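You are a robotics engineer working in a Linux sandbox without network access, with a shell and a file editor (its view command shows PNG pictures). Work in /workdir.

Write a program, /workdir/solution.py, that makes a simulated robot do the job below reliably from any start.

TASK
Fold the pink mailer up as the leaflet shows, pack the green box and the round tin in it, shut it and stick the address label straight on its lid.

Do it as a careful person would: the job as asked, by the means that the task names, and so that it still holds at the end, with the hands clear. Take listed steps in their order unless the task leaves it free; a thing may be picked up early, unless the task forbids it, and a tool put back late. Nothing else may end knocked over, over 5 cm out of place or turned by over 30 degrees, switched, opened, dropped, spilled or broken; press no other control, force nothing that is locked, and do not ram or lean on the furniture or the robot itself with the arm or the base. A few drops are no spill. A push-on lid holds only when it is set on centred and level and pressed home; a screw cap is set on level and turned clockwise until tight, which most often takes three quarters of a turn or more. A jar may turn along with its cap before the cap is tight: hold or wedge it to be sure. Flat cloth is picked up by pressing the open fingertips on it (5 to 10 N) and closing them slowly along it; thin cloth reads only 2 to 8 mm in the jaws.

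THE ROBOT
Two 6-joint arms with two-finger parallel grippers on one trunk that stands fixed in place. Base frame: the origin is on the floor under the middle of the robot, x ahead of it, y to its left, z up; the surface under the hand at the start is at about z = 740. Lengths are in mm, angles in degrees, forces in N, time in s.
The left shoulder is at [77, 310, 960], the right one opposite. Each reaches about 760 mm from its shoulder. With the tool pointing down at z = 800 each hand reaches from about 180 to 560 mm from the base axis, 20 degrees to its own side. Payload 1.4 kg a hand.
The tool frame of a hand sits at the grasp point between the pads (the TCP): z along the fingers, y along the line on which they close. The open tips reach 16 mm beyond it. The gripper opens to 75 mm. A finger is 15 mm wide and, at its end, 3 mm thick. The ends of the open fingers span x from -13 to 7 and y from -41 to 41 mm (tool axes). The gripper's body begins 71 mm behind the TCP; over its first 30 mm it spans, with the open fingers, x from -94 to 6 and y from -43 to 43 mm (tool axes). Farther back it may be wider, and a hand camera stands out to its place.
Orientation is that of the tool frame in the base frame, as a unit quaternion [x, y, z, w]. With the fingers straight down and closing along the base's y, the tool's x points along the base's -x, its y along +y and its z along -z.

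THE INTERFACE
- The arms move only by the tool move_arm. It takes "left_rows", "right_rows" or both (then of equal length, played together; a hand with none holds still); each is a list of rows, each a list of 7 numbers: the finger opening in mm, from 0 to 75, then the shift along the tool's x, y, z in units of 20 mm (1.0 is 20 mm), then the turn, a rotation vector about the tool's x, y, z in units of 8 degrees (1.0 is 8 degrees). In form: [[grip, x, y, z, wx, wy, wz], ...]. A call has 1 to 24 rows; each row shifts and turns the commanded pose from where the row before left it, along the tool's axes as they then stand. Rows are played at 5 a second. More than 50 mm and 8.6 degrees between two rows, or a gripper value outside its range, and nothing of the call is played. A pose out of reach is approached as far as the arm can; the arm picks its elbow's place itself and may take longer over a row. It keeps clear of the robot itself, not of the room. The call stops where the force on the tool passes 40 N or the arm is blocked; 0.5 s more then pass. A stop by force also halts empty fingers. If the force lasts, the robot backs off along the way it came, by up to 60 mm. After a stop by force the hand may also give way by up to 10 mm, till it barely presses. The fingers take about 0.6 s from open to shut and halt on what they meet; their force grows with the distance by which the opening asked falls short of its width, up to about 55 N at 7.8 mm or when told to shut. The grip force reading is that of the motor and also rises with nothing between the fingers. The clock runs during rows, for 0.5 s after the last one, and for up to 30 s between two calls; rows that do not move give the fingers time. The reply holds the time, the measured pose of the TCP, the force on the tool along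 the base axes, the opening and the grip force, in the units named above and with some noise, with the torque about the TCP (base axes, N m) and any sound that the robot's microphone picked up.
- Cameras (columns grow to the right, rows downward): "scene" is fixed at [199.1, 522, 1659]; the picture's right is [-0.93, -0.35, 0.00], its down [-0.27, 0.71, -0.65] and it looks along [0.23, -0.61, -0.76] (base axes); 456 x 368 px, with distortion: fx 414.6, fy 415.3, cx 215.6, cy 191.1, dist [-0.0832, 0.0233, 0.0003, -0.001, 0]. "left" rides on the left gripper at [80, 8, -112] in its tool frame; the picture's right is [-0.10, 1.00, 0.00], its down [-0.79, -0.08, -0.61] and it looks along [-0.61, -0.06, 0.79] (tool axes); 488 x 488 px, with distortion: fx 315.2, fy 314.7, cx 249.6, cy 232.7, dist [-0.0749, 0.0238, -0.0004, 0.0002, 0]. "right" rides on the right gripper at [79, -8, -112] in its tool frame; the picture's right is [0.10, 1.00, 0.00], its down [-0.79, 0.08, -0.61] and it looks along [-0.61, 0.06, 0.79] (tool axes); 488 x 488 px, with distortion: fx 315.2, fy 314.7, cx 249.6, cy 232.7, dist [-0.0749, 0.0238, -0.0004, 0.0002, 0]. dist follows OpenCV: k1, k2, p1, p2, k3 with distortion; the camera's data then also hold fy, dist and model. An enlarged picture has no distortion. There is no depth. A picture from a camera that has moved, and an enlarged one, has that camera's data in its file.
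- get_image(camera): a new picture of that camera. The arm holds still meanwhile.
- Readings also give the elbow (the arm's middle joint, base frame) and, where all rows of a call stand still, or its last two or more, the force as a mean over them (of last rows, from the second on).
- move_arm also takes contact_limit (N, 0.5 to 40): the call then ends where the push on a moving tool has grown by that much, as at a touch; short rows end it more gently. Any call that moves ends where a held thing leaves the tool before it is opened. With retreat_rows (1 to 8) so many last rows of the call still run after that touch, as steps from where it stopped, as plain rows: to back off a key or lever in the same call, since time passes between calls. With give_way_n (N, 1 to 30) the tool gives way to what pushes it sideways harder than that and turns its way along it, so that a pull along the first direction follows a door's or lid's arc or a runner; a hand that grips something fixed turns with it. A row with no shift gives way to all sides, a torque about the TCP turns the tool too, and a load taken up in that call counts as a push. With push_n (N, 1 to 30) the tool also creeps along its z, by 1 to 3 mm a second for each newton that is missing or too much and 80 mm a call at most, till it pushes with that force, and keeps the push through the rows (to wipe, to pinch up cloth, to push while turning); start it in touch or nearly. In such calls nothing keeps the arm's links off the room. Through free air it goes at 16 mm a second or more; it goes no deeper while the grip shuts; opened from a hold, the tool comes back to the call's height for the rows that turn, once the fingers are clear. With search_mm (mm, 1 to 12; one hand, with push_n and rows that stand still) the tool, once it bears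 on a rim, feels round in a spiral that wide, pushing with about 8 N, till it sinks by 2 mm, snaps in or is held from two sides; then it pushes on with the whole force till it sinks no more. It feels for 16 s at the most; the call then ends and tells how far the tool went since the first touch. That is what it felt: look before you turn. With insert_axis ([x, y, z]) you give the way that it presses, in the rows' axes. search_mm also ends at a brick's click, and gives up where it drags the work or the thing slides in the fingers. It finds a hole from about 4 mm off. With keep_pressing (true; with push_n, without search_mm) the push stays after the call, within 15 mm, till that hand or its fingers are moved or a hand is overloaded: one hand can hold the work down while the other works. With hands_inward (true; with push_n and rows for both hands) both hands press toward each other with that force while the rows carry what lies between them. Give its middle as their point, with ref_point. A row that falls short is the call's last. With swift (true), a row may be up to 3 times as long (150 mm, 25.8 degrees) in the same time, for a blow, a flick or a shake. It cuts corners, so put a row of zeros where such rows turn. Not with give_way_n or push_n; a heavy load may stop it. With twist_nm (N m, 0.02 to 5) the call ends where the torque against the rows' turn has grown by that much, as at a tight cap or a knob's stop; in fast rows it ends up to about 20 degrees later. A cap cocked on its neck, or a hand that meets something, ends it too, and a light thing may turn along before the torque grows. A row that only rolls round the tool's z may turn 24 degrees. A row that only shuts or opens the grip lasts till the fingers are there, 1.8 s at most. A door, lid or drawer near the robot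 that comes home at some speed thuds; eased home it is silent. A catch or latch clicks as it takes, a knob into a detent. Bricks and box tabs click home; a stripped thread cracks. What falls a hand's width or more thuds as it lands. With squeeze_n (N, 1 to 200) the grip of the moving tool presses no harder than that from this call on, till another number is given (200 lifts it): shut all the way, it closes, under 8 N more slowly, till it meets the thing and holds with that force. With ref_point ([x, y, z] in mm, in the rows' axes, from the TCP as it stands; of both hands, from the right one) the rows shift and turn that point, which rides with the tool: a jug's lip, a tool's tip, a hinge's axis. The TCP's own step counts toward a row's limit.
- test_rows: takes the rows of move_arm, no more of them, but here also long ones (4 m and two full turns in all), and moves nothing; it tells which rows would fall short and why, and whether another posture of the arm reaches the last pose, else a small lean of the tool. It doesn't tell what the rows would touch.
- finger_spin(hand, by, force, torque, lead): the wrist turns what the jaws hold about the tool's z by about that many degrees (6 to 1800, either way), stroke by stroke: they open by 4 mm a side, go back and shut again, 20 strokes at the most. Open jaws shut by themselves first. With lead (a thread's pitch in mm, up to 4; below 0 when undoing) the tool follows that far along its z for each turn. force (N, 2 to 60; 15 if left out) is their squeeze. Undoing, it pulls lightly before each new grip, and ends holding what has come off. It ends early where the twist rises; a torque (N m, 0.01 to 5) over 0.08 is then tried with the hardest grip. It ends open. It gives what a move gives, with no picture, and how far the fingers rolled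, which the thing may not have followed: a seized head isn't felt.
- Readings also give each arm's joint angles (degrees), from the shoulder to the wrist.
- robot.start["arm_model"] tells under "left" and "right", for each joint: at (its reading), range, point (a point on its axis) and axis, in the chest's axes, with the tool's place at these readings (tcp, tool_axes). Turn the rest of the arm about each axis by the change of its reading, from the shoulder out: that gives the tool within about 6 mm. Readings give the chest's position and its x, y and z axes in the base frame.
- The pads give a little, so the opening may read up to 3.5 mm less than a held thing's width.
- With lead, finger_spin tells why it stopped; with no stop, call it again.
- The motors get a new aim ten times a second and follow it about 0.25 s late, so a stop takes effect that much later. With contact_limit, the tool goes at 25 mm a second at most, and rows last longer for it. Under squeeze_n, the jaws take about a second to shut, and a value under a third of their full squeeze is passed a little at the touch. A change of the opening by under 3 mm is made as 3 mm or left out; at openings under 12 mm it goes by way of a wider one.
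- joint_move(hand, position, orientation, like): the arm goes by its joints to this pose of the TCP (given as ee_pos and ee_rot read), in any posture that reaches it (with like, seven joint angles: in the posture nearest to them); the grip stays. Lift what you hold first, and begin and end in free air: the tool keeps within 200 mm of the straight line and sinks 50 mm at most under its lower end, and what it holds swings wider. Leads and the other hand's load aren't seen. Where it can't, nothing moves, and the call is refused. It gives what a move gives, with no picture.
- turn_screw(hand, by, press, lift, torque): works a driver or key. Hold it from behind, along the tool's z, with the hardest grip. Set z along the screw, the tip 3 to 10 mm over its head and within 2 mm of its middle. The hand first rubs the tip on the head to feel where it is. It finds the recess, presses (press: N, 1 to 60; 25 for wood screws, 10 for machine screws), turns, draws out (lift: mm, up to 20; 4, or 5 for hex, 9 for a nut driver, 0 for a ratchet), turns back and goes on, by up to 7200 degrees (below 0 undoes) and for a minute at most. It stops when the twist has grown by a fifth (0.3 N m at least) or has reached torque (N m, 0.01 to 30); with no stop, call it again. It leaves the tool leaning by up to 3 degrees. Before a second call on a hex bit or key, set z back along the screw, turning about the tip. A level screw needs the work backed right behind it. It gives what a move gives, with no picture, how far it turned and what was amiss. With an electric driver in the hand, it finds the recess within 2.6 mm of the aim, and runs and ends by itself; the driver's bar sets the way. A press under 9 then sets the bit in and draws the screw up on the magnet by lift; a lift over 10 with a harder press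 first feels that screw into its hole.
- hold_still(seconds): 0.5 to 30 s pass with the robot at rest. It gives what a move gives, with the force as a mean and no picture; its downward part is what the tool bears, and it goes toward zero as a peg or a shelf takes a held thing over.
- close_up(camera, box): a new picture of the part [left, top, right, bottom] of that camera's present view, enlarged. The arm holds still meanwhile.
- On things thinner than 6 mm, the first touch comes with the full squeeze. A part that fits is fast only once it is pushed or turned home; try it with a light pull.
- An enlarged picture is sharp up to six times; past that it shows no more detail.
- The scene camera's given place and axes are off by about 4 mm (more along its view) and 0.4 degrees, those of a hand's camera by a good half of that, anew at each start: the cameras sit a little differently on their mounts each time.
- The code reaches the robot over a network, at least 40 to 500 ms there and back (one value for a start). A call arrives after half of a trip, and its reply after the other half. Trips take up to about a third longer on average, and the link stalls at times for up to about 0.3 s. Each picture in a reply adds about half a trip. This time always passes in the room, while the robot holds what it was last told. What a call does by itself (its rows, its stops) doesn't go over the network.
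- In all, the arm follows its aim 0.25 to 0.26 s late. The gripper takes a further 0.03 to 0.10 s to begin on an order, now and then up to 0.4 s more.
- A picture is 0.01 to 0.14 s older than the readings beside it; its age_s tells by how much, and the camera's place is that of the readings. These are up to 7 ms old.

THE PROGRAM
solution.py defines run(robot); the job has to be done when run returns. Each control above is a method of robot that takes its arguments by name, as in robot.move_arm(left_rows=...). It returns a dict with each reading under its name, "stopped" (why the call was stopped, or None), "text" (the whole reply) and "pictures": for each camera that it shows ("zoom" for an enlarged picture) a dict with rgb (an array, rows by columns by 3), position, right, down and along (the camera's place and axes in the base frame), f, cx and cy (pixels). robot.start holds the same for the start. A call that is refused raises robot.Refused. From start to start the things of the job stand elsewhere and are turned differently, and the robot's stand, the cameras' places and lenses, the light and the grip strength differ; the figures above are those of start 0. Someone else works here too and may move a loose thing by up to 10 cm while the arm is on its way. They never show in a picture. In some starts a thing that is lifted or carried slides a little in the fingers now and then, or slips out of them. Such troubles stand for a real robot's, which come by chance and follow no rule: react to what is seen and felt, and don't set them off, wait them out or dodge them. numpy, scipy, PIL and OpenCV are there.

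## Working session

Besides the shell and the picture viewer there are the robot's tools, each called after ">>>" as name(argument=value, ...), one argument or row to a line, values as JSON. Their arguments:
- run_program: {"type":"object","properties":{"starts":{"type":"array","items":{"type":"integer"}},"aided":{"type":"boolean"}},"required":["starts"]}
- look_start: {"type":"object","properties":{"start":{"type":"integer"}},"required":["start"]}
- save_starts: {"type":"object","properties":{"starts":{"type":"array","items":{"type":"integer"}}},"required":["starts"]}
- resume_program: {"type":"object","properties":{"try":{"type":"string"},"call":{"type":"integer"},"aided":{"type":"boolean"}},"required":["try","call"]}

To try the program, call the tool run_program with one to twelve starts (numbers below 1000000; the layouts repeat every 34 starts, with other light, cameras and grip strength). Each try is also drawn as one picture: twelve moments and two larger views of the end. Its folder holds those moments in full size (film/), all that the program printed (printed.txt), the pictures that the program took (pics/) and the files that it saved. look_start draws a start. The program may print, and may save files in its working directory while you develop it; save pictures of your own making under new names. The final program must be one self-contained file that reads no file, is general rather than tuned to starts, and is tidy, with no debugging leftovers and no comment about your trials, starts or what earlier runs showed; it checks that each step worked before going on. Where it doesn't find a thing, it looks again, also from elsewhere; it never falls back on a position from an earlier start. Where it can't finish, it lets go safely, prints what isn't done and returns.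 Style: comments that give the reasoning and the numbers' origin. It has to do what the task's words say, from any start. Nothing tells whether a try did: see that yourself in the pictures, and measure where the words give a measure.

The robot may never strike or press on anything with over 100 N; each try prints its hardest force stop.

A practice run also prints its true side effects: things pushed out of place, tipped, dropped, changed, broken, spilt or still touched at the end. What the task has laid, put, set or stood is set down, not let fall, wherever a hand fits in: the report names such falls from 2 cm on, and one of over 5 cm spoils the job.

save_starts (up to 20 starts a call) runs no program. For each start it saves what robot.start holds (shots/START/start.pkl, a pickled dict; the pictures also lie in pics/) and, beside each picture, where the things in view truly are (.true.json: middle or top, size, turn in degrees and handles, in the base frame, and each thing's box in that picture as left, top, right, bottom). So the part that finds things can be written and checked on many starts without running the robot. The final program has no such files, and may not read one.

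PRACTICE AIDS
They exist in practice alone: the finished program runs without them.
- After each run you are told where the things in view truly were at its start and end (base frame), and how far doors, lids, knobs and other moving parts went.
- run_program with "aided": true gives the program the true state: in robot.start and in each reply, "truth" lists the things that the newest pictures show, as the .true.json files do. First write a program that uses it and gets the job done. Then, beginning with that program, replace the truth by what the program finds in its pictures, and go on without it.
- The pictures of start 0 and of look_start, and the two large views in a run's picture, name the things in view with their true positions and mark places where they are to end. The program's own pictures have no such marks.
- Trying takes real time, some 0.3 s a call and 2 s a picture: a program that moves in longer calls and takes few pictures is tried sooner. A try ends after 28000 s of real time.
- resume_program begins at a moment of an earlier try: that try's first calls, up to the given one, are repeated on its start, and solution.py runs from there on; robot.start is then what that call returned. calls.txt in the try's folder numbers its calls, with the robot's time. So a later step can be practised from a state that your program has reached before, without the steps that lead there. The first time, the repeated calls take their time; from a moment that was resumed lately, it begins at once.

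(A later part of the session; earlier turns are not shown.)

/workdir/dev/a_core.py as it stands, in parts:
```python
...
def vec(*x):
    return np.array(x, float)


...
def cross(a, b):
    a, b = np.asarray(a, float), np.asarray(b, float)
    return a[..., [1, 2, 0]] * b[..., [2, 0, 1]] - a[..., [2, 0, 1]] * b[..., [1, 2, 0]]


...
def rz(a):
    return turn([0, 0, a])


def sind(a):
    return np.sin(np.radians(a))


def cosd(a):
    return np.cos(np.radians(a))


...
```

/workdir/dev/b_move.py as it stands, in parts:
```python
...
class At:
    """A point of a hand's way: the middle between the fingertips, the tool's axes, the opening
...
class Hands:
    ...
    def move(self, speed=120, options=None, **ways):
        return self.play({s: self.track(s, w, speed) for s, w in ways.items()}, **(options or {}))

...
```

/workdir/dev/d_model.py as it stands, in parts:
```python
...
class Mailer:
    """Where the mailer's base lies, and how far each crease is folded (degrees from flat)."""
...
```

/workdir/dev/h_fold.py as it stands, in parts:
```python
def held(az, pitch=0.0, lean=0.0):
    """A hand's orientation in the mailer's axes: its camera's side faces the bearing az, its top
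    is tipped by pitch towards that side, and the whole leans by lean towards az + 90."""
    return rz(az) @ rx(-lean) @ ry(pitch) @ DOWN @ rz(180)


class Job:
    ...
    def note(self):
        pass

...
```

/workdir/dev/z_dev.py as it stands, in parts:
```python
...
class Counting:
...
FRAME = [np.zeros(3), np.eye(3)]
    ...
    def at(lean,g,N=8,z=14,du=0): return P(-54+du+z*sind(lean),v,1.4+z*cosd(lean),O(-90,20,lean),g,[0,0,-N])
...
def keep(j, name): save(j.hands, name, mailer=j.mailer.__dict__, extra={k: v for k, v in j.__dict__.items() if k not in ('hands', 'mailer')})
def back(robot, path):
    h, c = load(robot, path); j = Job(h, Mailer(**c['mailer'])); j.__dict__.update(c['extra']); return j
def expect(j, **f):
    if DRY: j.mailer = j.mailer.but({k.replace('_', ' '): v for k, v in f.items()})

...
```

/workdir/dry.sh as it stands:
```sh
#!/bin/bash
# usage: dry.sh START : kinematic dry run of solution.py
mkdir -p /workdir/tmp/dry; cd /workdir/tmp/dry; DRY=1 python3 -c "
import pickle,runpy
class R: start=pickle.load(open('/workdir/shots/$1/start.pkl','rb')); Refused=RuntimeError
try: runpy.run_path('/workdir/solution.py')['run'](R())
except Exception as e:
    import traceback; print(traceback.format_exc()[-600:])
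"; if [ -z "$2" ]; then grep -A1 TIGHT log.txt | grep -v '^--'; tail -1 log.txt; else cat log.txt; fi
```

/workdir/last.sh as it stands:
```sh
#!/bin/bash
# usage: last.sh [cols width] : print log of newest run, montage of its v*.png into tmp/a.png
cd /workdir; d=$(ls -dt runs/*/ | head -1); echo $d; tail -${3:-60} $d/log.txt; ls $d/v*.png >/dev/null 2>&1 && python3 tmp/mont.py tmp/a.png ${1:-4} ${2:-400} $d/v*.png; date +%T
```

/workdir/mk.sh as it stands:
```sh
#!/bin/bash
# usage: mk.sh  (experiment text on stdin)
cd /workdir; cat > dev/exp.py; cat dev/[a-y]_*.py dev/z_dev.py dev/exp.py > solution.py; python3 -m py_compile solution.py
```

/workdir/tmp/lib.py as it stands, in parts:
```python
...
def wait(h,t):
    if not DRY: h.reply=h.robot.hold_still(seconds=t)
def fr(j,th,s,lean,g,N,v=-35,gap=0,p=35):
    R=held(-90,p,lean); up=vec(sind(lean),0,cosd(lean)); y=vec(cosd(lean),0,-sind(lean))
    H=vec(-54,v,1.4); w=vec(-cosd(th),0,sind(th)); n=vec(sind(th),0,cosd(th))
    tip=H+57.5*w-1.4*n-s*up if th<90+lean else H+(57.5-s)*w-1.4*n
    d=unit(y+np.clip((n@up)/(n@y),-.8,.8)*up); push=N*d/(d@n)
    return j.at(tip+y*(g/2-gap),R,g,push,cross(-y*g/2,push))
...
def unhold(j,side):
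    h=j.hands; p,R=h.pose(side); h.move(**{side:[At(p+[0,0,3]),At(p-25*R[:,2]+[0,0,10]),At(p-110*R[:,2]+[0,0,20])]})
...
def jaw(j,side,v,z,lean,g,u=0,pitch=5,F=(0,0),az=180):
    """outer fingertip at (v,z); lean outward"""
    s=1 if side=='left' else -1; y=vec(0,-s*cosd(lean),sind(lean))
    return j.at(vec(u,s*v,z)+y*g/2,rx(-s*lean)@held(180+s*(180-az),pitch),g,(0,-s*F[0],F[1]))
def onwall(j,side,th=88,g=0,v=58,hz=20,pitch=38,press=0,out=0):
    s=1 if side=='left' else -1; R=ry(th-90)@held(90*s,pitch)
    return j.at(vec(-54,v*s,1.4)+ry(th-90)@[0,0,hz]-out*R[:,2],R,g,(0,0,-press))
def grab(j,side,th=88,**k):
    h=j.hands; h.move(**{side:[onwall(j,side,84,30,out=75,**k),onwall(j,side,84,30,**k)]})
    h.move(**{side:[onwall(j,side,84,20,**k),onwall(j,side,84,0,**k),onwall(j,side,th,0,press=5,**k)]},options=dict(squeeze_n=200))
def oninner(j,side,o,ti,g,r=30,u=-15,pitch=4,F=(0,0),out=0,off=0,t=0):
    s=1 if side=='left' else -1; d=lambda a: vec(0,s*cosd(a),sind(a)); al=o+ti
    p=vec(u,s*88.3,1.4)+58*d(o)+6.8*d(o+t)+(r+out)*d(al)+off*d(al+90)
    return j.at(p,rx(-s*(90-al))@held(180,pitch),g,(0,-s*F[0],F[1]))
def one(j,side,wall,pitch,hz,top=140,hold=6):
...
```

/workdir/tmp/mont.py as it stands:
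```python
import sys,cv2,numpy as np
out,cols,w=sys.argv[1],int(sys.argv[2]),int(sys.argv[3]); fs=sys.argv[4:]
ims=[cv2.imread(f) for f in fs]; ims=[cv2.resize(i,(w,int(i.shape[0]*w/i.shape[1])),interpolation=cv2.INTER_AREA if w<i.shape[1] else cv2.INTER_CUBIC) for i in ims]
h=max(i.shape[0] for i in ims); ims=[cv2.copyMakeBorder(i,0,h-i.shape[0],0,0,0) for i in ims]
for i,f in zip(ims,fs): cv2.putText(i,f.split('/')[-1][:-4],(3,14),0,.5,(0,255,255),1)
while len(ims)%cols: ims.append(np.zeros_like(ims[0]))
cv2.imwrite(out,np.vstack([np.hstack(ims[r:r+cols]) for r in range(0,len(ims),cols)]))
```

```bash
cd /workdir && ./last.sh 5 320 200
```

```text
runs/049_start5/
#156 296.0 R at [ -54.2 -127.9  128.9] d [-0.2  2.1 -1.1] r [-0.2 -0.1  0.3] F [-4.7  0.7 -2.6] w 31.3 g 0.0 
#157   >> M[317.0, -22.0, 742.0] 3.0 tilt 0 Lfe=-1 F=90 Lt=1 Lbe=4 Rfe=86 Ri=45 B=63 Rbe=84
#158 299.2 L at [-17.2 171.9 130.8] d [2.8 1.9 0.8] r [-0.2  1.1  0.2] F [-3.1 -0.2 -1.3] w 29.9 g 0.1 
#159   >> M[317.0, -22.0, 741.0] 3.0 tilt 0 Rfe=86 Ri=45 Lfe=-1 Lt=1 Lw=4 Lbe=4 Rbe=84
#160 301.4 R at [-53.2 -52.   22.3] d [2.9 3.  1. ] r [ 0.5 -0.8  0.6] F [ 3.   0.  -0.4] w 31.3 g 0.0 
#161 303.4 R at [-52.5 -53.   20.6] d [ 2.2  2.  -0.8] r [ 0.1 -0.8  0.2] F [-2.4 -2.2  6.4] w 2.2 g 51.1 
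#162 305.4 R at [-55.9 -52.5  21.2] d [-1.2  2.5 -0.2] r [0.2 0.1 0.6] F [-0.8 -0.8  4.4] w 2.2 g 50.7 
#163   >> M[351.0, -29.0, 741.0] 3.0 tilt 0 Rfe=66 F=88 Rbe=84 Ri=45 B=64 Lfe=-1 Lt=1
SAVED s0 call 163
#164 308.4 L at [ 78.3 133.6  12.4] d [12.8  9.1  5.6] r [ 0.8 -0.9  1.9] F [-2.7  6.   4.8] 
#165   >> M[351.0, -30.0, 741.0] 3.0 tilt 0 Rfe=66 Lbe=-9 F=88 Lt=1 Lw=4 Rbe=84 Ri=45 B=64
    NEAR R right front ear:-0 
#166 310.0 L at [ 54.  130.5  23.5] d [15.6 14.1  3.2] r [ 1.5 -0.7  2.7] F [-0.5  6.2  3.4] 
#167   >> M[351.0, -30.0, 741.0] 3.0 tilt 0 Lbe=20 Rfe=66 F=88 Lt=1 Lw=4 Rbe=84 Lfe=-1 Ri=45
    NEAR R right front ear:-0 
#168 312.3 L at [41.3 57.4 30.2] d [ 9.1 -2.6  6.8] r [-1.2 -0.6  0.1] F [-3.6  2.1  1.7] 
#169   >> M[354.0, -35.0, 741.0] 1.0 tilt 0 Lbe=133 Rfe=67 F=88 B=68 Lt=1 Lw=4 Lfe=-1 Rbe=84
    NEAR R right front ear:1 
#171 322.1 L at [-17.3 150.9 100. ] d [ 2.7  0.9 -0. ] r [-0.1  1.5  0.6] F [ 3.5 -1.6 -3.5] 
#172   >> M[354.0, -34.0, 741.0] 1.0 tilt 0 Rfe=68 F=88 Rbe=84 Lfe=-1 Lt=1 Ri=45 Lbe=78 B=67
#173 324.4 L at [-63.3 124.9  18.7] d [-0.9  0.4  3.5] r [-0.2  1.5  0.1] F [-1.5  2.6  2.2] 
#174   >> M[354.0, -34.0, 741.0] 1.0 tilt 0 Lfe=-1 Rfe=68 F=88 Lt=1 Rbe=84 Lbe=78 Ri=45 B=67
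    NEAR R right front ear:0 
#175 326.1 L at [-33.8 113.6  20. ] d [-1.6 -2.7  3.9] r [-1.   1.1 -0.1] F [-5.4  2.1  1.6] 
#176   >> M[354.0, -34.0, 741.0] 1.0 tilt 0 Lfe=55 Rfe=68 Lt=1 F=88 Lbe=78 Rbe=84 Ri=45 B=67
    NEAR R right front ear:0 
#177 328.1 L at [-31.4  61.4  20.4] d [-8.3 -1.3  4. ] r [-1.   3.1 -0.6] F [1.  1.8 1.2] 
#178   >> M[354.0, -34.0, 741.0] 1.0 tilt 0 Lfe=147 Rfe=68 F=88 Lbe=78 Lt=1 Rbe=84 B=67 Ri=45
    NEAR R right front ear:0 
#180 337.9 L at [-19.1 151.4  98.2] d [ 0.9  1.4 -1.8] r [0.2 1.8 0.3] F [-0.1 -0.9 -0.8] 
#181   >> M[354.0, -34.0, 741.0] 1.0 tilt 0 Rfe=68 F=88 Rbe=84 Lfe=87 Lt=1 Lbe=78 Ri=45 Lw=4
#182 341.9 R at [ -30.  -187.3  129.1] d [ 0.   2.7 -0.9] r [-0.4 -0.4  0.5] F [-4.3  2.9 -1.3] w 29.8 g 0.1 
#183   >> M[354.0, -34.0, 741.0] 1.0 tilt 0 Lfe=87 Lt=1 Lbe=78 Ri=45 Rfe=77 Rbe=84 F=81
SAVED s1 call 183
#184 345.9 L at [22.1 85.6 27.7] d [2.1 0.6 3.7] r [-0.3  0.9  0.2] F [-0.5  0.2  2.1] w 35.9 g 0.0 
#185   >> M[354.0, -34.0, 741.0] 1.0 tilt 0 Lbe=78 Lfe=87 Lt=1 B=67 F=81 Ri=45 Rfe=77
#186 349.5 L at [21.2 86.1 26.4] d [1.2 1.1 2.4] r [-0.4  1.3  0.3] F [-0.6  1.   0.4] w 2.7 g 7.7 
#187   >> M[356.0, -33.0, 742.0] 2.0 tilt 0 Lbe=89 Lfe=86 Lt=1 B=68 F=81 Ri=45 Rfe=77
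    TIGHT body 14 arms 99 real 159
#188 352.0 L at [20.4 83.9 11.6] d [ 0.4 -1.1  5.6] r [-0.3  1.4 -0.1] F [ 0.2 -0.1 11.6] w 2.9 g 4.0 
#189   >> M[355.0, -34.0, 741.0] 2.0 tilt 0 Lbe=89 Lfe=85 Lt=1 B=74 F=90 Ri=45 Rfe=77
    NEAR L left front ear:-1 
#190 353.7 L at [21.3 84.4 12.9] d [ 1.3 -0.6  6.9] r [-0.2  1.1 -0. ] F [-0.1  1.2  9.8] w 2.1 g 51.1 
#191   >> M[355.0, -34.0, 741.0] 2.0 tilt 0 Lbe=89 Lfe=85 Lt=1 B=74 F=90 Ri=45 Rfe=77
SAVED s2 call 191
15:39:46
```

```bash
cd /workdir && cat >> tmp/lib.py <<'E'
def shift(j,d):
    j.mailer=Mailer(j.mailer.origin+d,j.mailer.R,j.mailer.folds); FRAME[0]=j.mailer.origin
def Mh(j,z,g,f=0,u=20,p=36): return j.at((u,85,z),held(180,p),g,(0,0,-f))
E
cat tmp/lib.py - <<'E' | ./mk.sh
def run(robot):
    j=back(robot,'049_start5/s1'); h=j.hands
    h.move(left=[Mh(j,90,44,u=10),Mh(j,32,44)])
    h.move(left=[Mh(j,32,20)]+[Mh(j,32,0)]*4,options=dict(squeeze_n=3)); j.note()
    h.move(left=[Mh(j,20,0,8),Mh(j,9,0,14),Mh(j,9,0,14)],speed=30); j.note(back=90)
    h.move(left=[Mh(j,9,0,6)]*3,options=dict(squeeze_n=200)); j.look(); keep(j,'s0')
    T2=lambda v,z=18,f=0: j.at((0,-v,z),held(-90,32),46,(0,f,0))
    h.move(right=[T2(150,70),T2(115),T2(80,f=1.5),T2(58,f=3)],speed=70); j.note(right_front_ear=135,right_back_ear=135); wait(h,4)
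    h.move(right=[T2(115),T2(130,80)]); expect(j,right_front_ear=88,right_back_ear=88); j.look(); keep(j,'s1')
    I=lambda *a,**k: oninner(j,'right',*a,u=-8,pitch=22,**k)
    h.move(right=[j.at((-15,-170,110),held(180,22),36),I(0,55,36,out=45,off=-7),I(0,55,36,off=-7)]); j.note()
    h.move(right=[I(0,55,20,off=-3),I(0,55,0),I(0,55,0)]+[I(o,np.interp(o,[0,30,90],[55,50,22]),0,F=(2*sind(o),2*cosd(o))) for o in range(10,91,10)],speed=80); j.note(right_outer=90,right_inner=22); keep(j,'s2')
    h.move(right=[I(o,35,0) for o in (75,60,50)]+[I(50,35,30)]*2+[I(50,35,30,out=45)],speed=100); expect(j,right_outer=50,right_inner=35); j.look()
    S=lambda v,z,lean,g,f=(0,0),p=22: jaw(j,'right',v,z,lean,g,F=f,u=-8,pitch=p)
    h.move(right=[S(195,110,25,50),S(190,48,38,50),S(135,42,38,50,(1,0))])
    h.move(right=[S(112,42,38,50,(2,0)),S(91,46,36,50,(3,0))],speed=60); j.note(right_outer=88,right_inner=68); keep(j,'s3')
    h.move(right=[S(91,42,15,46,(2,-2)),S(91,32,0,38,(0,-3))],speed=40); j.note(right_top=68,right_inner=68)
    h.move(right=[S(91,24,0,26,(0,-3)),S(90,20,0,18,(0,-2))],speed=40); j.note(right_top=85,right_inner=85)
    h.move(right=[S(90,18,0,10,(0,-2))]+[j.at((-8,-85,18),grip=0,push=(0,0,-3))]*2,speed=40); j.note(); keep(j,'s4')
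E
./dry.sh 5 all
```

```text
#184 l [20. 85. 32.] q [ 49.  24. 126.  -0. 116.  47.]
#185 l [20. 85. 32.] q [ 49.  24. 126.  -0. 116.  47.]
    TIGHT body 4 arms 99 real 158
#186 l [20. 85.  9.] q [ 49.  32. 129.   1. 112.  47.]
    NEAR L lid:0 left front ear:-3 left wing:-1 
    TIGHT body 9 arms 99 real 160
#187 l [20. 85.  9.] q [ 49.  30. 128.  -3. 115.  47.]
SAVED s0 call 187
#188 r [ -0. -58.  18.] q [ 30.  26. 125.   8.  64. -60.]
    NEAR L lid:0 left front ear:-3 left wing:-1 
    NEAR R tuck:-16 
#189 r [  -0. -130.   80.] q [ 17.  13. 125.  30.  64. -74.]
SAVED s1 call 189
    TIGHT label -0
#190 r [  -8. -176.   22.] q [ -1.  20. 147. -14.  61.  10.]
    NEAR L lid:0 left front ear:-3 left wing:-1 
    TIGHT label 7
    TIGHT body 44 arms -13 real -11
#191 r [ -8.  -77.1  94. ] q [ 48.  26. 103.  45. 124.  40.]
    NEAR L lid:0 left front ear:-3 left wing:-1 
SAVED s2 call 191
    TIGHT body 66 arms 8 real 1
#192 r [  -8.  -136.5  125.8] q [ 27.   0. 127.  28.  99.  23.]
#193 r [  -8.  -115.3   57.4] q [ 11.  13. 147. -15.  63.  24.]
#194 r [ -8.  -70.8  60.7] q [ 22.  13. 145. -17.  69.  33.]
    NEAR L lid:0 left front ear:-3 left wing:-1 
SAVED s3 call 194
    TIGHT body 35 arms 5 real 12
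#195 r [ -8. -72.  32.] q [ 40.  22. 126.  13. 107.  34.]
    NEAR L lid:0 left front ear:-3 left wing:-1 
    TIGHT body 35 arms 7 real 14
#196 r [ -8. -81.  20.] q [ 39.  23. 128.   9. 107.  33.]
    NEAR L lid:0 left front ear:-3 left wing:-1 
    NEAR R right outer:-1 right top:-1 
    TIGHT body 35 arms 14 real 22
#197 r [ -8. -85.  18.] q [ 38.  23. 129.   9. 107.  32.]
    NEAR L lid:0 left front ear:-3 left wing:-1 
    NEAR R right front ear:0 right outer:-6 right top:-6 right inner:-3 
SAVED s4 call 197
```

```bash
cd /workdir && cat tmp/lib.py - <<'E' | ./mk.sh
def run(robot):
    j=back(robot,'049_start5/s1'); h=j.hands
    h.move(left=[Mh(j,90,44,u=10),Mh(j,32,44)])
    h.move(left=[Mh(j,32,20)]+[Mh(j,32,0)]*4,options=dict(squeeze_n=3)); j.note()
    h.move(left=[Mh(j,20,0,8),Mh(j,9,0,13),Mh(j,9,0,13)],speed=30); j.note(back=90)
    h.move(left=[Mh(j,9,0,6)]*3,options=dict(squeeze_n=200)); shift(j,(5,18,0)); h.move(left=[Mh(j,11,0,0)]*3+[Mh(j,10,0,5)],speed=50); j.look(); keep(j,'s0')
    T2=lambda v,z=18,f=0: j.at((-2,-v,z),held(-90,42,-6),46,(0,f,0))
    h.move(right=[T2(150,70),T2(115),T2(80,f=1.5),T2(58,f=3)],speed=70); j.note(right_front_ear=135,right_back_ear=135); wait(h,4)
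    h.move(right=[T2(115),T2(130,80)]); expect(j,right_front_ear=88,right_back_ear=88); j.look(); keep(j,'s1')
    I=lambda *a,**k: oninner(j,'right',*a,u=-8,pitch=15,**k)
    h.move(right=[j.at((-15,-170,110),held(180,15),36),I(0,55,36,out=45,off=-7),I(0,55,36,off=-7)]); j.note()
    h.move(right=[I(0,55,20,off=-3),I(0,55,0),I(0,55,0)]+[I(o,np.interp(o,[0,30,75],[55,40,12]),0,F=(2*sind(o),2*cosd(o))) for o in (10,20,30,40,50,60,70,75)],speed=80); j.note(right_outer=75,right_inner=12); keep(j,'s2')
    wait(h,3)
    h.move(right=[I(o,30,0) for o in (55,42)]+[I(42,30,30)]*2+[I(42,30,30,out=45)],speed=100); expect(j,right_outer=42,right_inner=30); j.look()
    S=lambda v,z,lean,g,f=(0,0),p=24: jaw(j,'right',v,z,lean,g,F=f,u=-10,pitch=p)
    h.move(right=[S(215,90,25,50),S(200,36,38,50),S(140,34,38,50,(1,0))])
    h.move(right=[S(112,42,38,50,(2,0)),S(91,46,36,50,(3,0))],speed=60); j.note(right_outer=88,right_inner=68); keep(j,'s3')
    h.move(right=[S(91,42,15,46,(2,-2)),S(91,32,3,38,(0,-3))],speed=40); j.note(right_top=68,right_inner=68)
    h.move(right=[S(91,24,2,26,(0,-3)),S(90,20,2,18,(0,-2))],speed=40); j.note(right_top=85,right_inner=85)
    h.move(right=[S(90,18,1,10,(0,-2))]+[j.at((-8,-85,18),grip=0,push=(0,0,-3))]*2,speed=40); j.note(); keep(j,'s4')
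E
./dry.sh 5 all | tail -28
```

```text
    NEAR L lid:0 left front ear:-3 left wing:-1 
#190 r [  -2. -130.   80.] q [ 16.  11. 133.  16.  55. -74.]
SAVED s1 call 190
    TIGHT feeder 8 label -8
#191 r [  -8. -176.   22.] q [  3.  24. 138.  -3.  61.   9.]
    NEAR L lid:0 left front ear:-3 left wing:-1 
    TIGHT label -1
#192 r [  -8.  -106.6   94. ] q [ 34.  15. 116.  30.  98.  30.]
    NEAR L lid:0 left front ear:-3 left wing:-1 
    NEAR R tuck:-2 
SAVED s2 call 192
#193 r [  -8.  -159.6  116.1] q [ 16.   5. 126.  27.  81.  17.]
#194 r [ -10.  -120.3   49.4] q [ 14.  15. 149. -22.  66.  28.]
#195 r [-10.  -70.8  60.7] q [ 26.  14. 144. -21.  73.  37.]
    NEAR L lid:0 left front ear:-3 left wing:-1 
SAVED s3 call 195
    TIGHT body 34 arms 8 real 19
#196 r [-10. -72.  33.] q [ 41.  23. 127.  10. 107.  36.]
    NEAR L lid:0 left front ear:-3 left wing:-1 
    TIGHT body 34 arms 8 real 19
#197 r [-10.  -81.   20.3] q [ 41.  24. 128.   7. 108.  35.]
    NEAR L lid:0 left front ear:-3 left wing:-1 
    NEAR R right outer:0 right top:0 
    TIGHT body 36 arms 11 real 23
#198 r [ -8. -85.  18.] q [ 40.  25. 128.   7. 108.  34.]
    NEAR L lid:0 left front ear:-3 left wing:-1 
    NEAR R right front ear:-0 right outer:-6 right top:-6 right inner:-4 
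SAVED s4 call 198
```

```bash
cd /workdir && sed -i 's/u=-8,pitch=15,\*\*k/u=-22,pitch=24,**k/; s/j.at((-15,-170,110),held(180,15),36)/j.at((-22,-170,110),held(180,24),36)/' dev/exp.py && cat dev/exp.py > /tmp/e.py && ./mk.sh < /tmp/e.py && ./dry.sh 5
```

```text
    TIGHT body 6 arms 99 real 158
#186 l [20. 85.  9.] q [ 49.  32. 129.   0. 113.  47.]
    TIGHT body 12 arms 99 real 160
#187 l [20. 85.  9.] q [ 49.  30. 128.  -3. 115.  47.]
    TIGHT body 34 arms 8 real 19
#196 r [-10. -72.  33.] q [ 41.  23. 127.  10. 107.  36.]
    TIGHT body 34 arms 8 real 19
#197 r [-10.  -81.   20.3] q [ 41.  24. 128.   7. 108.  35.]
    TIGHT body 36 arms 11 real 23
#198 r [ -8. -85.  18.] q [ 40.  25. 128.   7. 108.  34.]
SAVED s4 call 198
```

>>> resume_program(
  try="runs/049_start5",
  call=183,
  aided=true,
)

```text
start 5: the program ran to its end; ended at 391 s after 29 calls; force stops 0; side effects: mo mailer right front ear is still touched; mo mailer left back ear is still touched; mo mailer right roll is still touched; mo mailer right inner is still touched; picture: runs/050_start5/film.png
truly, at the start (base frame, mm): pink mailer middle [338.0, -79.0, 741.0], turned -88.0 degrees; green box middle [502.0, 187.0, 749.0], turned -137.0 degrees; pink mailer inside top [342.0, -79.0, 743.0], turned -88.0 degrees; round tin middle [325.0, 218.0, 748.0], turned -100.0 degrees; address label middle [443.0, -295.0, 815.0], turned -103.0 degrees; pink mailer left front ear middle [252.0, 26.0, 741.0], turned to -0.0 degrees (shut 90.0, open 0.0); pink mailer left wall top middle [332.0, 70.0, 741.0], turned to 0.0 degrees (shut 90.0, open 0.0); pink mailer left inner wall middle [331.0, 102.0, 741.0], turned to 0.0 degrees (shut 90.0, open 0.0); pink mailer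 left outer wall middle [333.0, 38.0, 741.0], turned to -0.0 degrees (shut 90.0, open 0.0); pink mailer right front ear middle [260.0, -191.0, 741.0], turned to -0.0 degrees (shut 90.0, open 0.0); pink mailer right outer wall middle [342.0, -197.0, 741.0], turned to -0.0 degrees (shut 90.0, open 0.0); pink mailer front wall middle [255.0, -82.0, 741.0], turned to 0.0 degrees (shut 90.0, open 0.0); pink mailer right wall top middle [343.0, -229.0, 741.0], turned to 0.0 degrees (shut 90.0, open 0.0); pink mailer left back ear middle [415.0, 32.0, 741.0], turned to 0.0 degrees (shut 90.0, open 0.0); pink mailer right inner wall middle [344.0, -261.0, 741.0], turned to 0.0 degrees (shut 90.0, open 0.0); pink mailer right back ear middle [423.0, -185.0, 741.0], turned to 0.0 degrees (shut 90.0, open 0.0)
truly, at the end (base frame, mm): pink mailer middle [368.0, -7.0, 741.0], turned -86.0 degrees; green box middle [502.0, 187.0, 749.0], turned -137.0 degrees; pink mailer inside top [372.0, -7.0, 743.0], turned -86.0 degrees; round tin middle [324.0, 224.0, 749.0], turned -104.0 degrees; address label middle [423.0, -278.0, 779.0], turned -104.0 degrees; pink mailer right wall top middle [375.0, -122.0, 797.0], turned to 9.2 degrees (shut 90.0, open 0.0); pink mailer left back ear middle [396.0, 80.0, 772.0], turned to 89.6 degrees (shut 90.0, open 0.0); pink mailer right front ear middle [335.0, -98.0, 774.0], turned to 79.9 degrees (shut 90.0, open 0.0); pink mailer right outer wall middle [374.0, -108.0, 768.0], turned to 63.2 degrees (shut 90.0, open 0.0); pink mailer right inner wall middle [374.0, -109.0, 825.0], turned to 46.6 degrees (shut 90.0, open 0.0); pink mailer left outer wall middle [360.0, 110.0, 742.0], turned to 0.7 degrees (shut 90.0, open 0.0); pink mailer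 left front ear middle [323.0, 79.0, 774.0], turned to 81.9 degrees (shut 90.0, open 0.0); pink mailer right back ear middle [408.0, -91.0, 772.0], turned to 86.5 degrees (shut 90.0, open 0.0); pink mailer left wall top middle [358.0, 143.0, 742.0], turned to 0.7 degrees (shut 90.0, open 0.0); pink mailer back wall middle [426.0, -3.0, 770.0], turned to 81.8 degrees (shut 90.0, open 0.0); pink mailer left inner wall middle [356.0, 174.0, 743.0], turned to 0.3 degrees (shut 90.0, open 0.0)
truly, parts that move: pink mailer left front ear turns from 90 (shut) to 0 (open) degrees: -0 at the start, -1.2 to 147.2 on the way, 81.9 at the end; pink mailer left wall top turns from 90 (shut) to 0 (open) degrees: 0 at the start, 0 to 0.8 on the way, 0.7 at the end; pink mailer left inner wall turns from 90 (shut) to 0 (open) degrees: 0 at the start, 0 to 0.4 on the way, 0.3 at the end; pink mailer left outer wall turns from 90 (shut) to 0 (open) degrees: -0 at the start, -0 to 0.8 on the way, 0.7 at the end; pink mailer right front ear turns from 90 (shut) to 0 (open) degrees: -0 at the start, -0 to 137.4 on the way, 79.9 at the end; pink mailer right outer wall turns from 90 (shut) to 0 (open) degrees: -0 at the start, -0 to 71.2 on the way, 63.2 at the end; pink mailer front wall turns from 90 (shut) to 0 (open) degrees: 0 at the start, 0 to 92.6 on the way, 78.3 at the end; pink mailer right wall top turns from 90 (shut) to 0 (open) degrees: 0 at the start, -0.5 to 9.2 on the way, 9.2 at the end
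```

```bash
cd /workdir && ./last.sh 5 320 200
```

```text
runs/050_start5/
#184 345.9 L at [21.7 85.3 35.2] d [1.7 0.3 3.2] r [-0.4  1.   0.2] F [-2.   1.8  4.1] w 43.9 g 0.1 
#185 350.0 L at [21.  86.8 33.5] d [1.  1.8 1.5] r [-0.2  1.5  0.2] F [0.5 0.1 0.8] w 2.9 g 6.7 
#186   >> M[355.0, -33.0, 742.0] 2.0 tilt 0 Lbe=90 Lfe=86 Lt=1 B=68 F=81 Ri=45 Rfe=78
    TIGHT body 6 arms 99 real 158
#187 352.2 L at [14.9 83.9 10.5] d [-5.1 -1.1  1.5] r [-0.4  2.5 -0.5] F [ 0.7 -0.2 14.1] w 2.9 g 4.9 
#188   >> M[354.0, -35.0, 741.0] 3.0 tilt 0 Lbe=88 Lfe=85 Lt=1 B=80 F=93 Ri=45 Rfe=78
    NEAR L left front ear:-1 
    TIGHT body 12 arms 99 real 160
#189 354.0 L at [18.5 85.3 13.2] d [-1.5  0.3  4.2] r [-0.3  1.9 -0.2] F [-0.6  1.4  8.4] w 2.1 g 51.2 
#190 356.1 L at [21.2 80.2 12.6] d [ 1.2 -4.8  2.6] r [-1.   0.7  0.1] F [-0.5 -2.3  8. ] w 2.1 g 50.9 
#191   >> M[368.0, -26.0, 742.0] 7.0 tilt 0 Lbe=84 Lfe=82 Lt=1 B=81 F=81 Ri=45 Rfe=78
SAVED s0 call 191
    TIGHT label -13
#192 360.3 R at [ -3.6 -48.6  22. ] d [-1.6  9.4  4. ] r [ 1.7 -0.5  1.4] F [-2.2 -0.6  0. ] w 45.8 g 0.0 
#193   >> M[363.0, -23.0, 742.0] 4.0 tilt 0 Lbe=87 Rbe=144 Rfe=137 Lfe=82 Lt=1 B=82 F=80 Lw=4
    NEAR L left front ear:1 
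    TIGHT label -10
#195 367.0 R at [  -4.  -128.3   77.9] d [-2.   1.7 -2.1] r [-0.3  0.1  0.2] F [-0.4  1.7 -3. ] w 45.8 g 0.0 
#196   >> M[366.0, -24.0, 742.0] 6.0 tilt 0 Lbe=85 Lfe=82 Lt=1 Ri=45 Rbe=86 Rfe=96 B=82
SAVED s1 call 196
    TIGHT feeder 8 label -3
#197 372.1 R at [ -20.  -173.5   24.7] d [2.  2.5 2.8] r [ 0.  -0.6  0.2] F [-1.8 -1.   2.5] w 36.8 g 0.0 
#198   >> M[366.0, -24.0, 742.0] 6.0 tilt 0 Lbe=85 Ri=45 Lfe=82 Lt=1 B=81 Rfe=96 Lw=4 Rbe=86
    NEAR L left front ear:1 
    TIGHT label 4
#199 375.2 R at [ -22.9 -107.4   93. ] d [-0.9 -0.8 -1. ] r [-0.  -0.2 -0.2] F [-3.7 -4.5 -1.1] w 2.1 g 50.8 
#200   >> M[365.0, -24.0, 742.0] 5.0 tilt 1 Lbe=86 Ri=16 Lo=1 Lfe=82 Lt=1 Rfe=96 Ro=71 B=81 Rbe=86
    NEAR L left front ear:1 
SAVED s2 call 200
#202 381.8 R at [ -23.1 -156.6  114.5] d [-1.1  3.  -1.6] r [-0.2  0.   0.5] F [-4.6 -0.3 -1.3] w 30.2 g 0.0 
#203   >> M[366.0, -24.0, 742.0] 6.0 tilt 0 Lbe=85 Lo=1 Lfe=82 Lt=1 Ri=32 B=81 F=78 Rfe=96 Ro=37
    TIGHT label 5
#204 384.2 R at [  -9.3 -120.6   49.2] d [ 0.7 -0.3 -0.2] r [-0.6 -0.3 -0. ] F [ 0.1 -3.8  1.1] w 49.8 g 0.6 
#205 385.8 R at [-12.4 -68.   60.4] d [-2.4  2.7 -0.3] r [ 0.4 -0.1  0.7] F [-0.5 -3.5 -1. ] w 50.1 g 1.5 
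#206   >> M[368.0, -7.0, 741.0] 3.0 tilt 0 Lbe=90 Ri=35 Lo=1 Rfe=96 Ro=69 Lfe=82 Rbe=86 Lt=1 B=82
    NEAR L left front ear:-1 
    NEAR R right inner:-0 
SAVED s3 call 206
#207 387.8 R at [-13.7 -86.2  31.8] d [ -3.7 -14.2  -1.2] r [-3.1  0.4 -0.7] F [-4.  -6.2  5. ] w 36.0 g 0.7 
#208   >> M[368.0, -7.0, 741.0] 3.0 tilt 0 Lbe=90 Rt=5 Ro=56 Rfe=82 Ri=58 Lo=1 Lfe=82 Rbe=86 Lt=1 B=82 Lw=4
    NEAR L left front ear:-1 
    NEAR R right inner:2 
#209 389.2 R at [-11.8 -86.9  34.3] d [-1.8 -5.9 14. ] r [-2.3 -0.2 -0.9] F [-5.2 -0.9 18.1] w 27.0 g 42.3 
#210   >> M[367.0, -7.0, 741.0] 4.0 tilt 0 Rt=8 Lbe=90 Rfe=80 Ro=63 Ri=49 Lo=1 Lfe=82 Rbe=86 Lt=1 B=82 Lw=4
    NEAR L left front ear:1 
    NEAR R right inner:-7 
#211 390.6 R at [-11.9 -87.3  34.4] d [-3.9 -2.3 16.4] r [-1.3  0.1 -0.5] F [-5.7 -1.3 22.1] w 26.4 g 48.8 
#212   >> M[368.0, -7.0, 741.0] 4.0 tilt 0 Rt=9 Lbe=90 Rfe=80 Ro=63 Ri=47 Lo=1 Lfe=82 Rbe=86 Lt=1 B=82 Lw=4
    NEAR L left front ear:-0 
    NEAR R right inner:-12 
SAVED s4 call 212
15:47:43
```

```bash
cd /workdir && cat tmp/lib.py - <<'E' | ./mk.sh
def run(robot):
    j=back(robot,'041_start5/s1'); h=j.hands
    def P_(t): return fr(j,t,15,np.interp(t,[30,80,135],[-12,0,10]),40,np.interp(t,[70,90,135],[0,4,6]))
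    w=P_(70); h.move(right=[At(w.tip+[0,0,40],w.R,40),w])
    h.move(right=[P_(t) for t in (80,95,110,125,136)],speed=70); j.note(front=136)
    w=P_(136); M=j.mailer.R
    def push(f):
        p=M@vec(.42,0,-.9)*f; return At(w.tip,w.R,40,p,cross(-20*M[:,0],p))
    for f in (12,20,28):
        h.move(right=[push(f)]*2); j.note()
    wait(h,10); j.note()
    h.move(right=[P_(t) for t in (136,125,110)]+[fr(j,t,15,0,30,0) for t in (95,80,70)],speed=60)
    h.move(right=[At(h.goal['right'].tip+[0,0,50])]); expect(j,front=79); j.look(); keep(j,'s1')
E
./dry.sh 5
```

```text
SAVED s1 call 90
```

>>> resume_program(
  try="runs/041_start5",
  call=83,
  aided=true,
)

```text
start 5: the program ran to its end; ended at 194 s after 14 calls; force stops 0; side effects: mo mailer is still touched; picture: runs/051_start5/film.png
truly, at the start (base frame, mm): pink mailer middle [338.0, -79.0, 741.0], turned -88.0 degrees; green box middle [502.0, 187.0, 749.0], turned -137.0 degrees; pink mailer inside top [342.0, -79.0, 743.0], turned -88.0 degrees; round tin middle [325.0, 218.0, 748.0], turned -100.0 degrees; address label middle [443.0, -295.0, 815.0], turned -103.0 degrees; pink mailer left front ear middle [252.0, 26.0, 741.0], turned to -0.0 degrees (shut 90.0, open 0.0); pink mailer left wall top middle [332.0, 70.0, 741.0], turned to 0.0 degrees (shut 90.0, open 0.0); pink mailer left inner wall middle [331.0, 102.0, 741.0], turned to 0.0 degrees (shut 90.0, open 0.0); pink mailer left outer wall middle [333.0, 38.0, 741.0], turned to -0.0 degrees (shut 90.0, open 0.0); pink mailer right front ear middle [260.0, -191.0, 741.0], turned to -0.0 degrees (shut 90.0, open 0.0); pink mailer right outer wall middle [342.0, -197.0, 741.0], turned to -0.0 degrees (shut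 90.0, open 0.0); pink mailer front wall middle [255.0, -82.0, 741.0], turned to 0.0 degrees (shut 90.0, open 0.0); pink mailer right wall top middle [343.0, -229.0, 741.0], turned to 0.0 degrees (shut 90.0, open 0.0); pink mailer left back ear middle [415.0, 32.0, 741.0], turned to 0.0 degrees (shut 90.0, open 0.0); pink mailer right inner wall middle [344.0, -261.0, 741.0], turned to 0.0 degrees (shut 90.0, open 0.0); pink mailer right back ear middle [423.0, -185.0, 741.0], turned to 0.0 degrees (shut 90.0, open 0.0)
truly, at the end (base frame, mm): pink mailer middle [359.0, -81.0, 741.0], turned -92.0 degrees; green box middle [502.0, 187.0, 749.0], turned -137.0 degrees; pink mailer inside top [363.0, -81.0, 743.0], turned -92.0 degrees; round tin middle [325.0, 218.0, 748.0], turned -100.0 degrees; address label middle [443.0, -295.0, 815.0], turned -103.0 degrees; pink mailer left back ear middle [426.0, 26.0, 767.0], turned to 4.4 degrees (shut 90.0, open 0.0); pink mailer left outer wall middle [362.0, 37.0, 742.0], turned to 0.1 degrees (shut 90.0, open 0.0); pink mailer back wall middle [425.0, -83.0, 768.0], turned to 64.6 degrees (shut 90.0, open 0.0); pink mailer front wall middle [303.0, -79.0, 770.0], turned to 86.2 degrees (shut 90.0, open 0.0); pink mailer left wall top middle [363.0, 69.0, 742.0], turned to 0.9 degrees (shut 90.0, open 0.0); pink mailer left front ear middle [302.0, 29.0, 769.0], turned to -10.1 degrees (shut 90.0, open 0.0); pink mailer right front ear middle [296.0, -187.0, 769.0], turned to -10.1 degrees (shut 90.0, open 0.0); pink mailer left inner wall middle [364.0, 101.0, 742.0], turned to 0.4 degrees (shut 90.0, open 0.0); pink mailer left lid wing middle [462.0, 14.0, 843.0], turned to 4.3 degrees (shut 90.0, open 0.0); pink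 mailer lid middle [460.0, -84.0, 841.0], turned to 0.1 degrees (shut 90.0, open 0.0); pink mailer right outer wall middle [355.0, -198.0, 742.0], turned to 0.0 degrees (shut 90.0, open 0.0)
truly, parts that move: pink mailer left front ear turns from 90 (shut) to 0 (open) degrees: -0 at the start, -22.8 to 1.4 on the way, -10.1 at the end; pink mailer left wall top turns from 90 (shut) to 0 (open) degrees: 0 at the start, 0 to 1.2 on the way, 0.9 at the end; pink mailer left inner wall turns from 90 (shut) to 0 (open) degrees: 0 at the start, 0 to 0.5 on the way, 0.4 at the end; pink mailer left outer wall turns from 90 (shut) to 0 (open) degrees: -0 at the start, -0.9 to 2.5 on the way, 0.1 at the end; pink mailer right front ear turns from 90 (shut) to 0 (open) degrees: -0 at the start, -22.8 to 0.4 on the way, -10.1 at the end; pink mailer right outer wall turns from 90 (shut) to 0 (open) degrees: -0 at the start, -0 to 0.4 on the way, 0 at the end; pink mailer front wall turns from 90 (shut) to 0 (open) degrees: 0 at the start, 0 to 144.5 on the way, 86.2 at the end; pink mailer right wall top turns from 90 (shut) to 0 (open) degrees: 0 at the start, 0 to 0 on the way, -0 at the end
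```

```bash
cd /workdir && ./last.sh 3 400 200
```

```text
runs/051_start5/
#84 171.1 R at [-52.8 -32.7  43. ] d [1.6 2.3 2.2] r [ 0.1 -0.4  0.5] F [0.4 0.5 2.3] w 39.9 g 0.1 
#85 172.7 R at [ -1.2 -34.2  29. ] d [3.5 0.8 0.5] r [-0.7 -1.3  0.1] F [-10.1  -0.4   5.4] w 40.4 g 2.4 
#86   >> M[358.0, -81.0, 741.0] -2.0 tilt 0 Lbe=4 F=136 Lfe=-4 Rfe=-4 B=65 Lt=1 Rbe=-1 Lw=4
    NEAR L front:-2 left front ear:-2 
#87 174.2 R at [  0.3 -35.2  26.5] d [ 5.  -0.2 -1.9] r [-1.  -1.4  0.1] F [-4.6  1.1  8.1] w 40.6 g 2.9 
#88   >> M[358.0, -81.0, 741.0] -2.0 tilt 0 Lbe=4 F=140 Lfe=-10 Rfe=-10 B=65 Lt=1 Rbe=-1 Lw=4
    NEAR L front:-4 left front ear:-3 
#89 176.0 R at [  2.9 -36.2  24.3] d [ 7.6 -1.2 -4.2] r [-1.4 -2.2  0.3] F [-6.8 -0.4 14.7] w 41.0 g 4.8 
#90   >> M[358.0, -81.0, 741.0] -2.0 tilt 0 Lbe=4 F=143 Lfe=-18 B=65 Rfe=-18 Lt=1 Rbe=-1
    NEAR L front:-4 left front ear:-3 
#91 177.8 R at [  4.8 -37.4  23.3] d [ 9.5 -2.4 -5.2] r [-1.6 -2.6  0.4] F [-9.6  1.2 19.6] w 41.2 g 6.0 
#92   >> M[358.0, -81.0, 741.0] -2.0 tilt 0 Lbe=4 F=144 Lfe=-19 B=65 Rfe=-19 Lt=1 Rbe=-1
    NEAR L front:-3 left front ear:-3 
#94   >> M[359.0, -81.0, 741.0] -2.0 tilt 0 Lbe=4 F=144 Lfe=-23 B=65 Rfe=-23 Lt=1 Rbe=-1
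    NEAR L front:-2 left front ear:-5 
#95 192.7 R at [-60.  -34.2  37.4] d [-0.   0.8 -2.5] r [-0.2  0.   0.3] F [ 2.8  1.  -1.8] w 30.4 g 0.1 
#96 193.9 R at [-59.3 -35.5  87. ] d [ 0.6 -0.5 -3. ] r [-0.1 -0.1  0.2] F [-1.1  0.8 -1.6] w 30.4 g 0.0 
#97   >> M[359.0, -81.0, 741.0] -2.0 tilt 0 Lbe=4 B=65 F=86 Lt=1 Lfe=-10 Rfe=-10 Lw=4
SAVED s1 call 97
15:54:41
```

View /workdir/tmp/a.png

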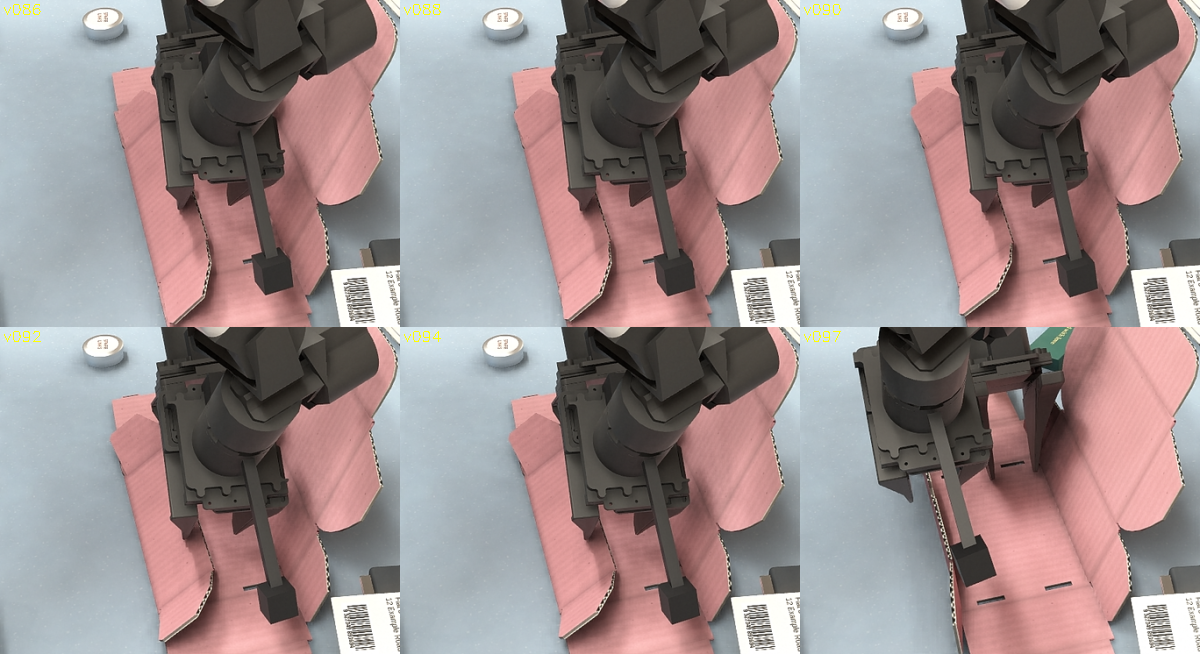

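```bash
cd /workdir && cat >> tmp/lib.py <<'E'
def place(j,side,xy,yaw,lift=2,**G):
    h=j.hands; m=j.mailer; j.mailer=Mailer(vec(*xy,740+lift),rz(yaw),m.folds)
    h.move(**{side:[onwall(j,side,88,0,**G)]*3},speed=80)
    j.mailer=Mailer(vec(*xy,740),rz(yaw),m.folds); FRAME[:]=j.mailer.origin,j.mailer.R
    h.move(**{side:[onwall(j,side,88,0,press=5,**G)]})
def under(j,side,o,s=24,lean=None,g=56,F=1.5,u=-22,pitch=22,az=180):
    lean=np.interp(o,[20,90],[48,30]) if lean is None else lean
    v,z=88.3+121*cosd(o)+1.4*sind(o),1.4+121*sind(o)-1.4*cosd(o); a=max(o,90-lean)
    return jaw(j,side,v-s*cosd(a),z-s*sind(a),lean,g,u=u,pitch=pitch,F=(F*sind(o),F*cosd(o)),az=az)
E
cat tmp/lib.py - <<'E' | ./mk.sh
def run(robot):
    j=back(robot,'051_start5/s1'); h=j.hands
    h.move(right=[j.at((-60,-140,110))]); unhold(j,'left'); grab(j,'left'); expect(j,front=88); j.look()
    place(j,'left',(312,-25),0); j.look()
    one(j,'right','front',32,14,top=140,hold=7)
    one(j,'right','back',46,10,top=145,hold=7); keep(j,'s0')
    place(j,'left',(350,-20),-3); j.look(); keep(j,'s1')
    m=j.mailer; j.mailer=Mailer(m.origin+[0,0,30],m.R,m.folds); up=onwall(j,'left',88,0); j.mailer=m
    w=under(j,'right',11,F=0); out=m.R@vec(0,-38,4)
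    h.move(left=[up],right=[At(w.tip+out+[0,0,70],w.R,56),At(w.tip+out)]); h.move(right=[w],speed=60); j.note()
    h.move(left=[onwall(j,'left',88,0),onwall(j,'left',88,0,press=5)],speed=50); j.note(right_outer=11)
    h.move(right=[under(j,'right',o) for o in range(20,95,12)],speed=90); j.note(right_outer=90); wait(h,3)
    h.move(right=[under(j,'right',o,F=0) for o in (75,60,45,38)]+[jaw(j,'right',215,75,40,50,u=-22,pitch=22)]); expect(j,right_outer=50); j.look(); keep(j,'s2')
E
./dry.sh 5 all
```

```text
#98 r [ -60. -140.  110.] q [  6.  -5. 138.  40.  60. -83.]
#99 l [ 18.  134.5 101.6] q [ 27.  18. 117.  19.  52. -54.]
#100 l [-56.1  58.   21.3] q [ 49.  25. 132. -15.  69. -35.]
#101 l [-54.7  58.   21.4] q [ 48.  27. 130.  -8.  66. -35.]
#102 l [-105.6  110.4   23.4] q [ 48.  14. 148. -18.  66. -33.]
#103 l [-54.7  58.   21.4] q [ 48.  16. 149. -16.  68. -33.]
#104 r [ -62.4 -124.5   15.1] q [ 32.   5. 159.  -8.  69. -57.]
    NEAR L left front ear:-2 
#105 r [ -32.2 -116.4   16.2] q [ 29.  12. 149.  -3.  67. -60.]
    NEAR L left front ear:-2 
#106 r [-25.2 -60.   16.4] q [ 39.  18. 141.  -1.  67. -49.]
    NEAR L left front ear:-2 
#107 r [ -20. -150.  100.] q [ 19.  -3. 139.  31.  64. -70.]
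    TIGHT label 6
#108 r [  65.4 -124.5    7. ] q [ 12.  29. 132.   1.  50. -76.]
    NEAR L left front ear:-2 
#109 r [  38.1 -116.4   20. ] q [ 15.  24. 137.   3.  49. -72.]
    NEAR L left front ear:-2 
#110 r [ 33.9 -57.5  22. ] q [ 25.  25. 133.  -7.  53. -59.]
    NEAR L left front ear:-2 
#111 r [ -20. -150.  100.] q [  9.  -2. 142.  29.  49. -80.]
SAVED s0 call 111
#112 l [-13.6  65.8  23.4] q [ 40.  19. 140. -10.  61. -43.]
#113 l [-54.7  58.   21.4] q [ 40.  20. 141.  -8.  63. -43.]
SAVED s1 call 113
    TIGHT body 7 arms 99 real 190
#114 l [-54.7  58.   51.4] q [ 40.  13. 138.  -2.  61. -44.] r [ -22.  -208.8   31.9] q [-14.  22. 154. -18.  46.   6.]
    TIGHT body 8 arms 99 real 206
#115 r [ -22.  -170.8   27.9] q [ -4.  23. 158. -33.  50.  19.]
#116 l [-54.7  58.   21.4] q [ 40.  20. 141.  -8.  63. -43.]
    NEAR L left front ear:-2 
    TIGHT body 11 arms 62 real 67
#117 r [-22.  -62.1 112.4] q [ 33.  -1. 141.   1.  83.  42.]
    NEAR L left front ear:-2 
#118 r [ -22.  -195.8   91.1] q [ -5.  -2. 152.   2.  56.  12.]
SAVED s2 call 118
```

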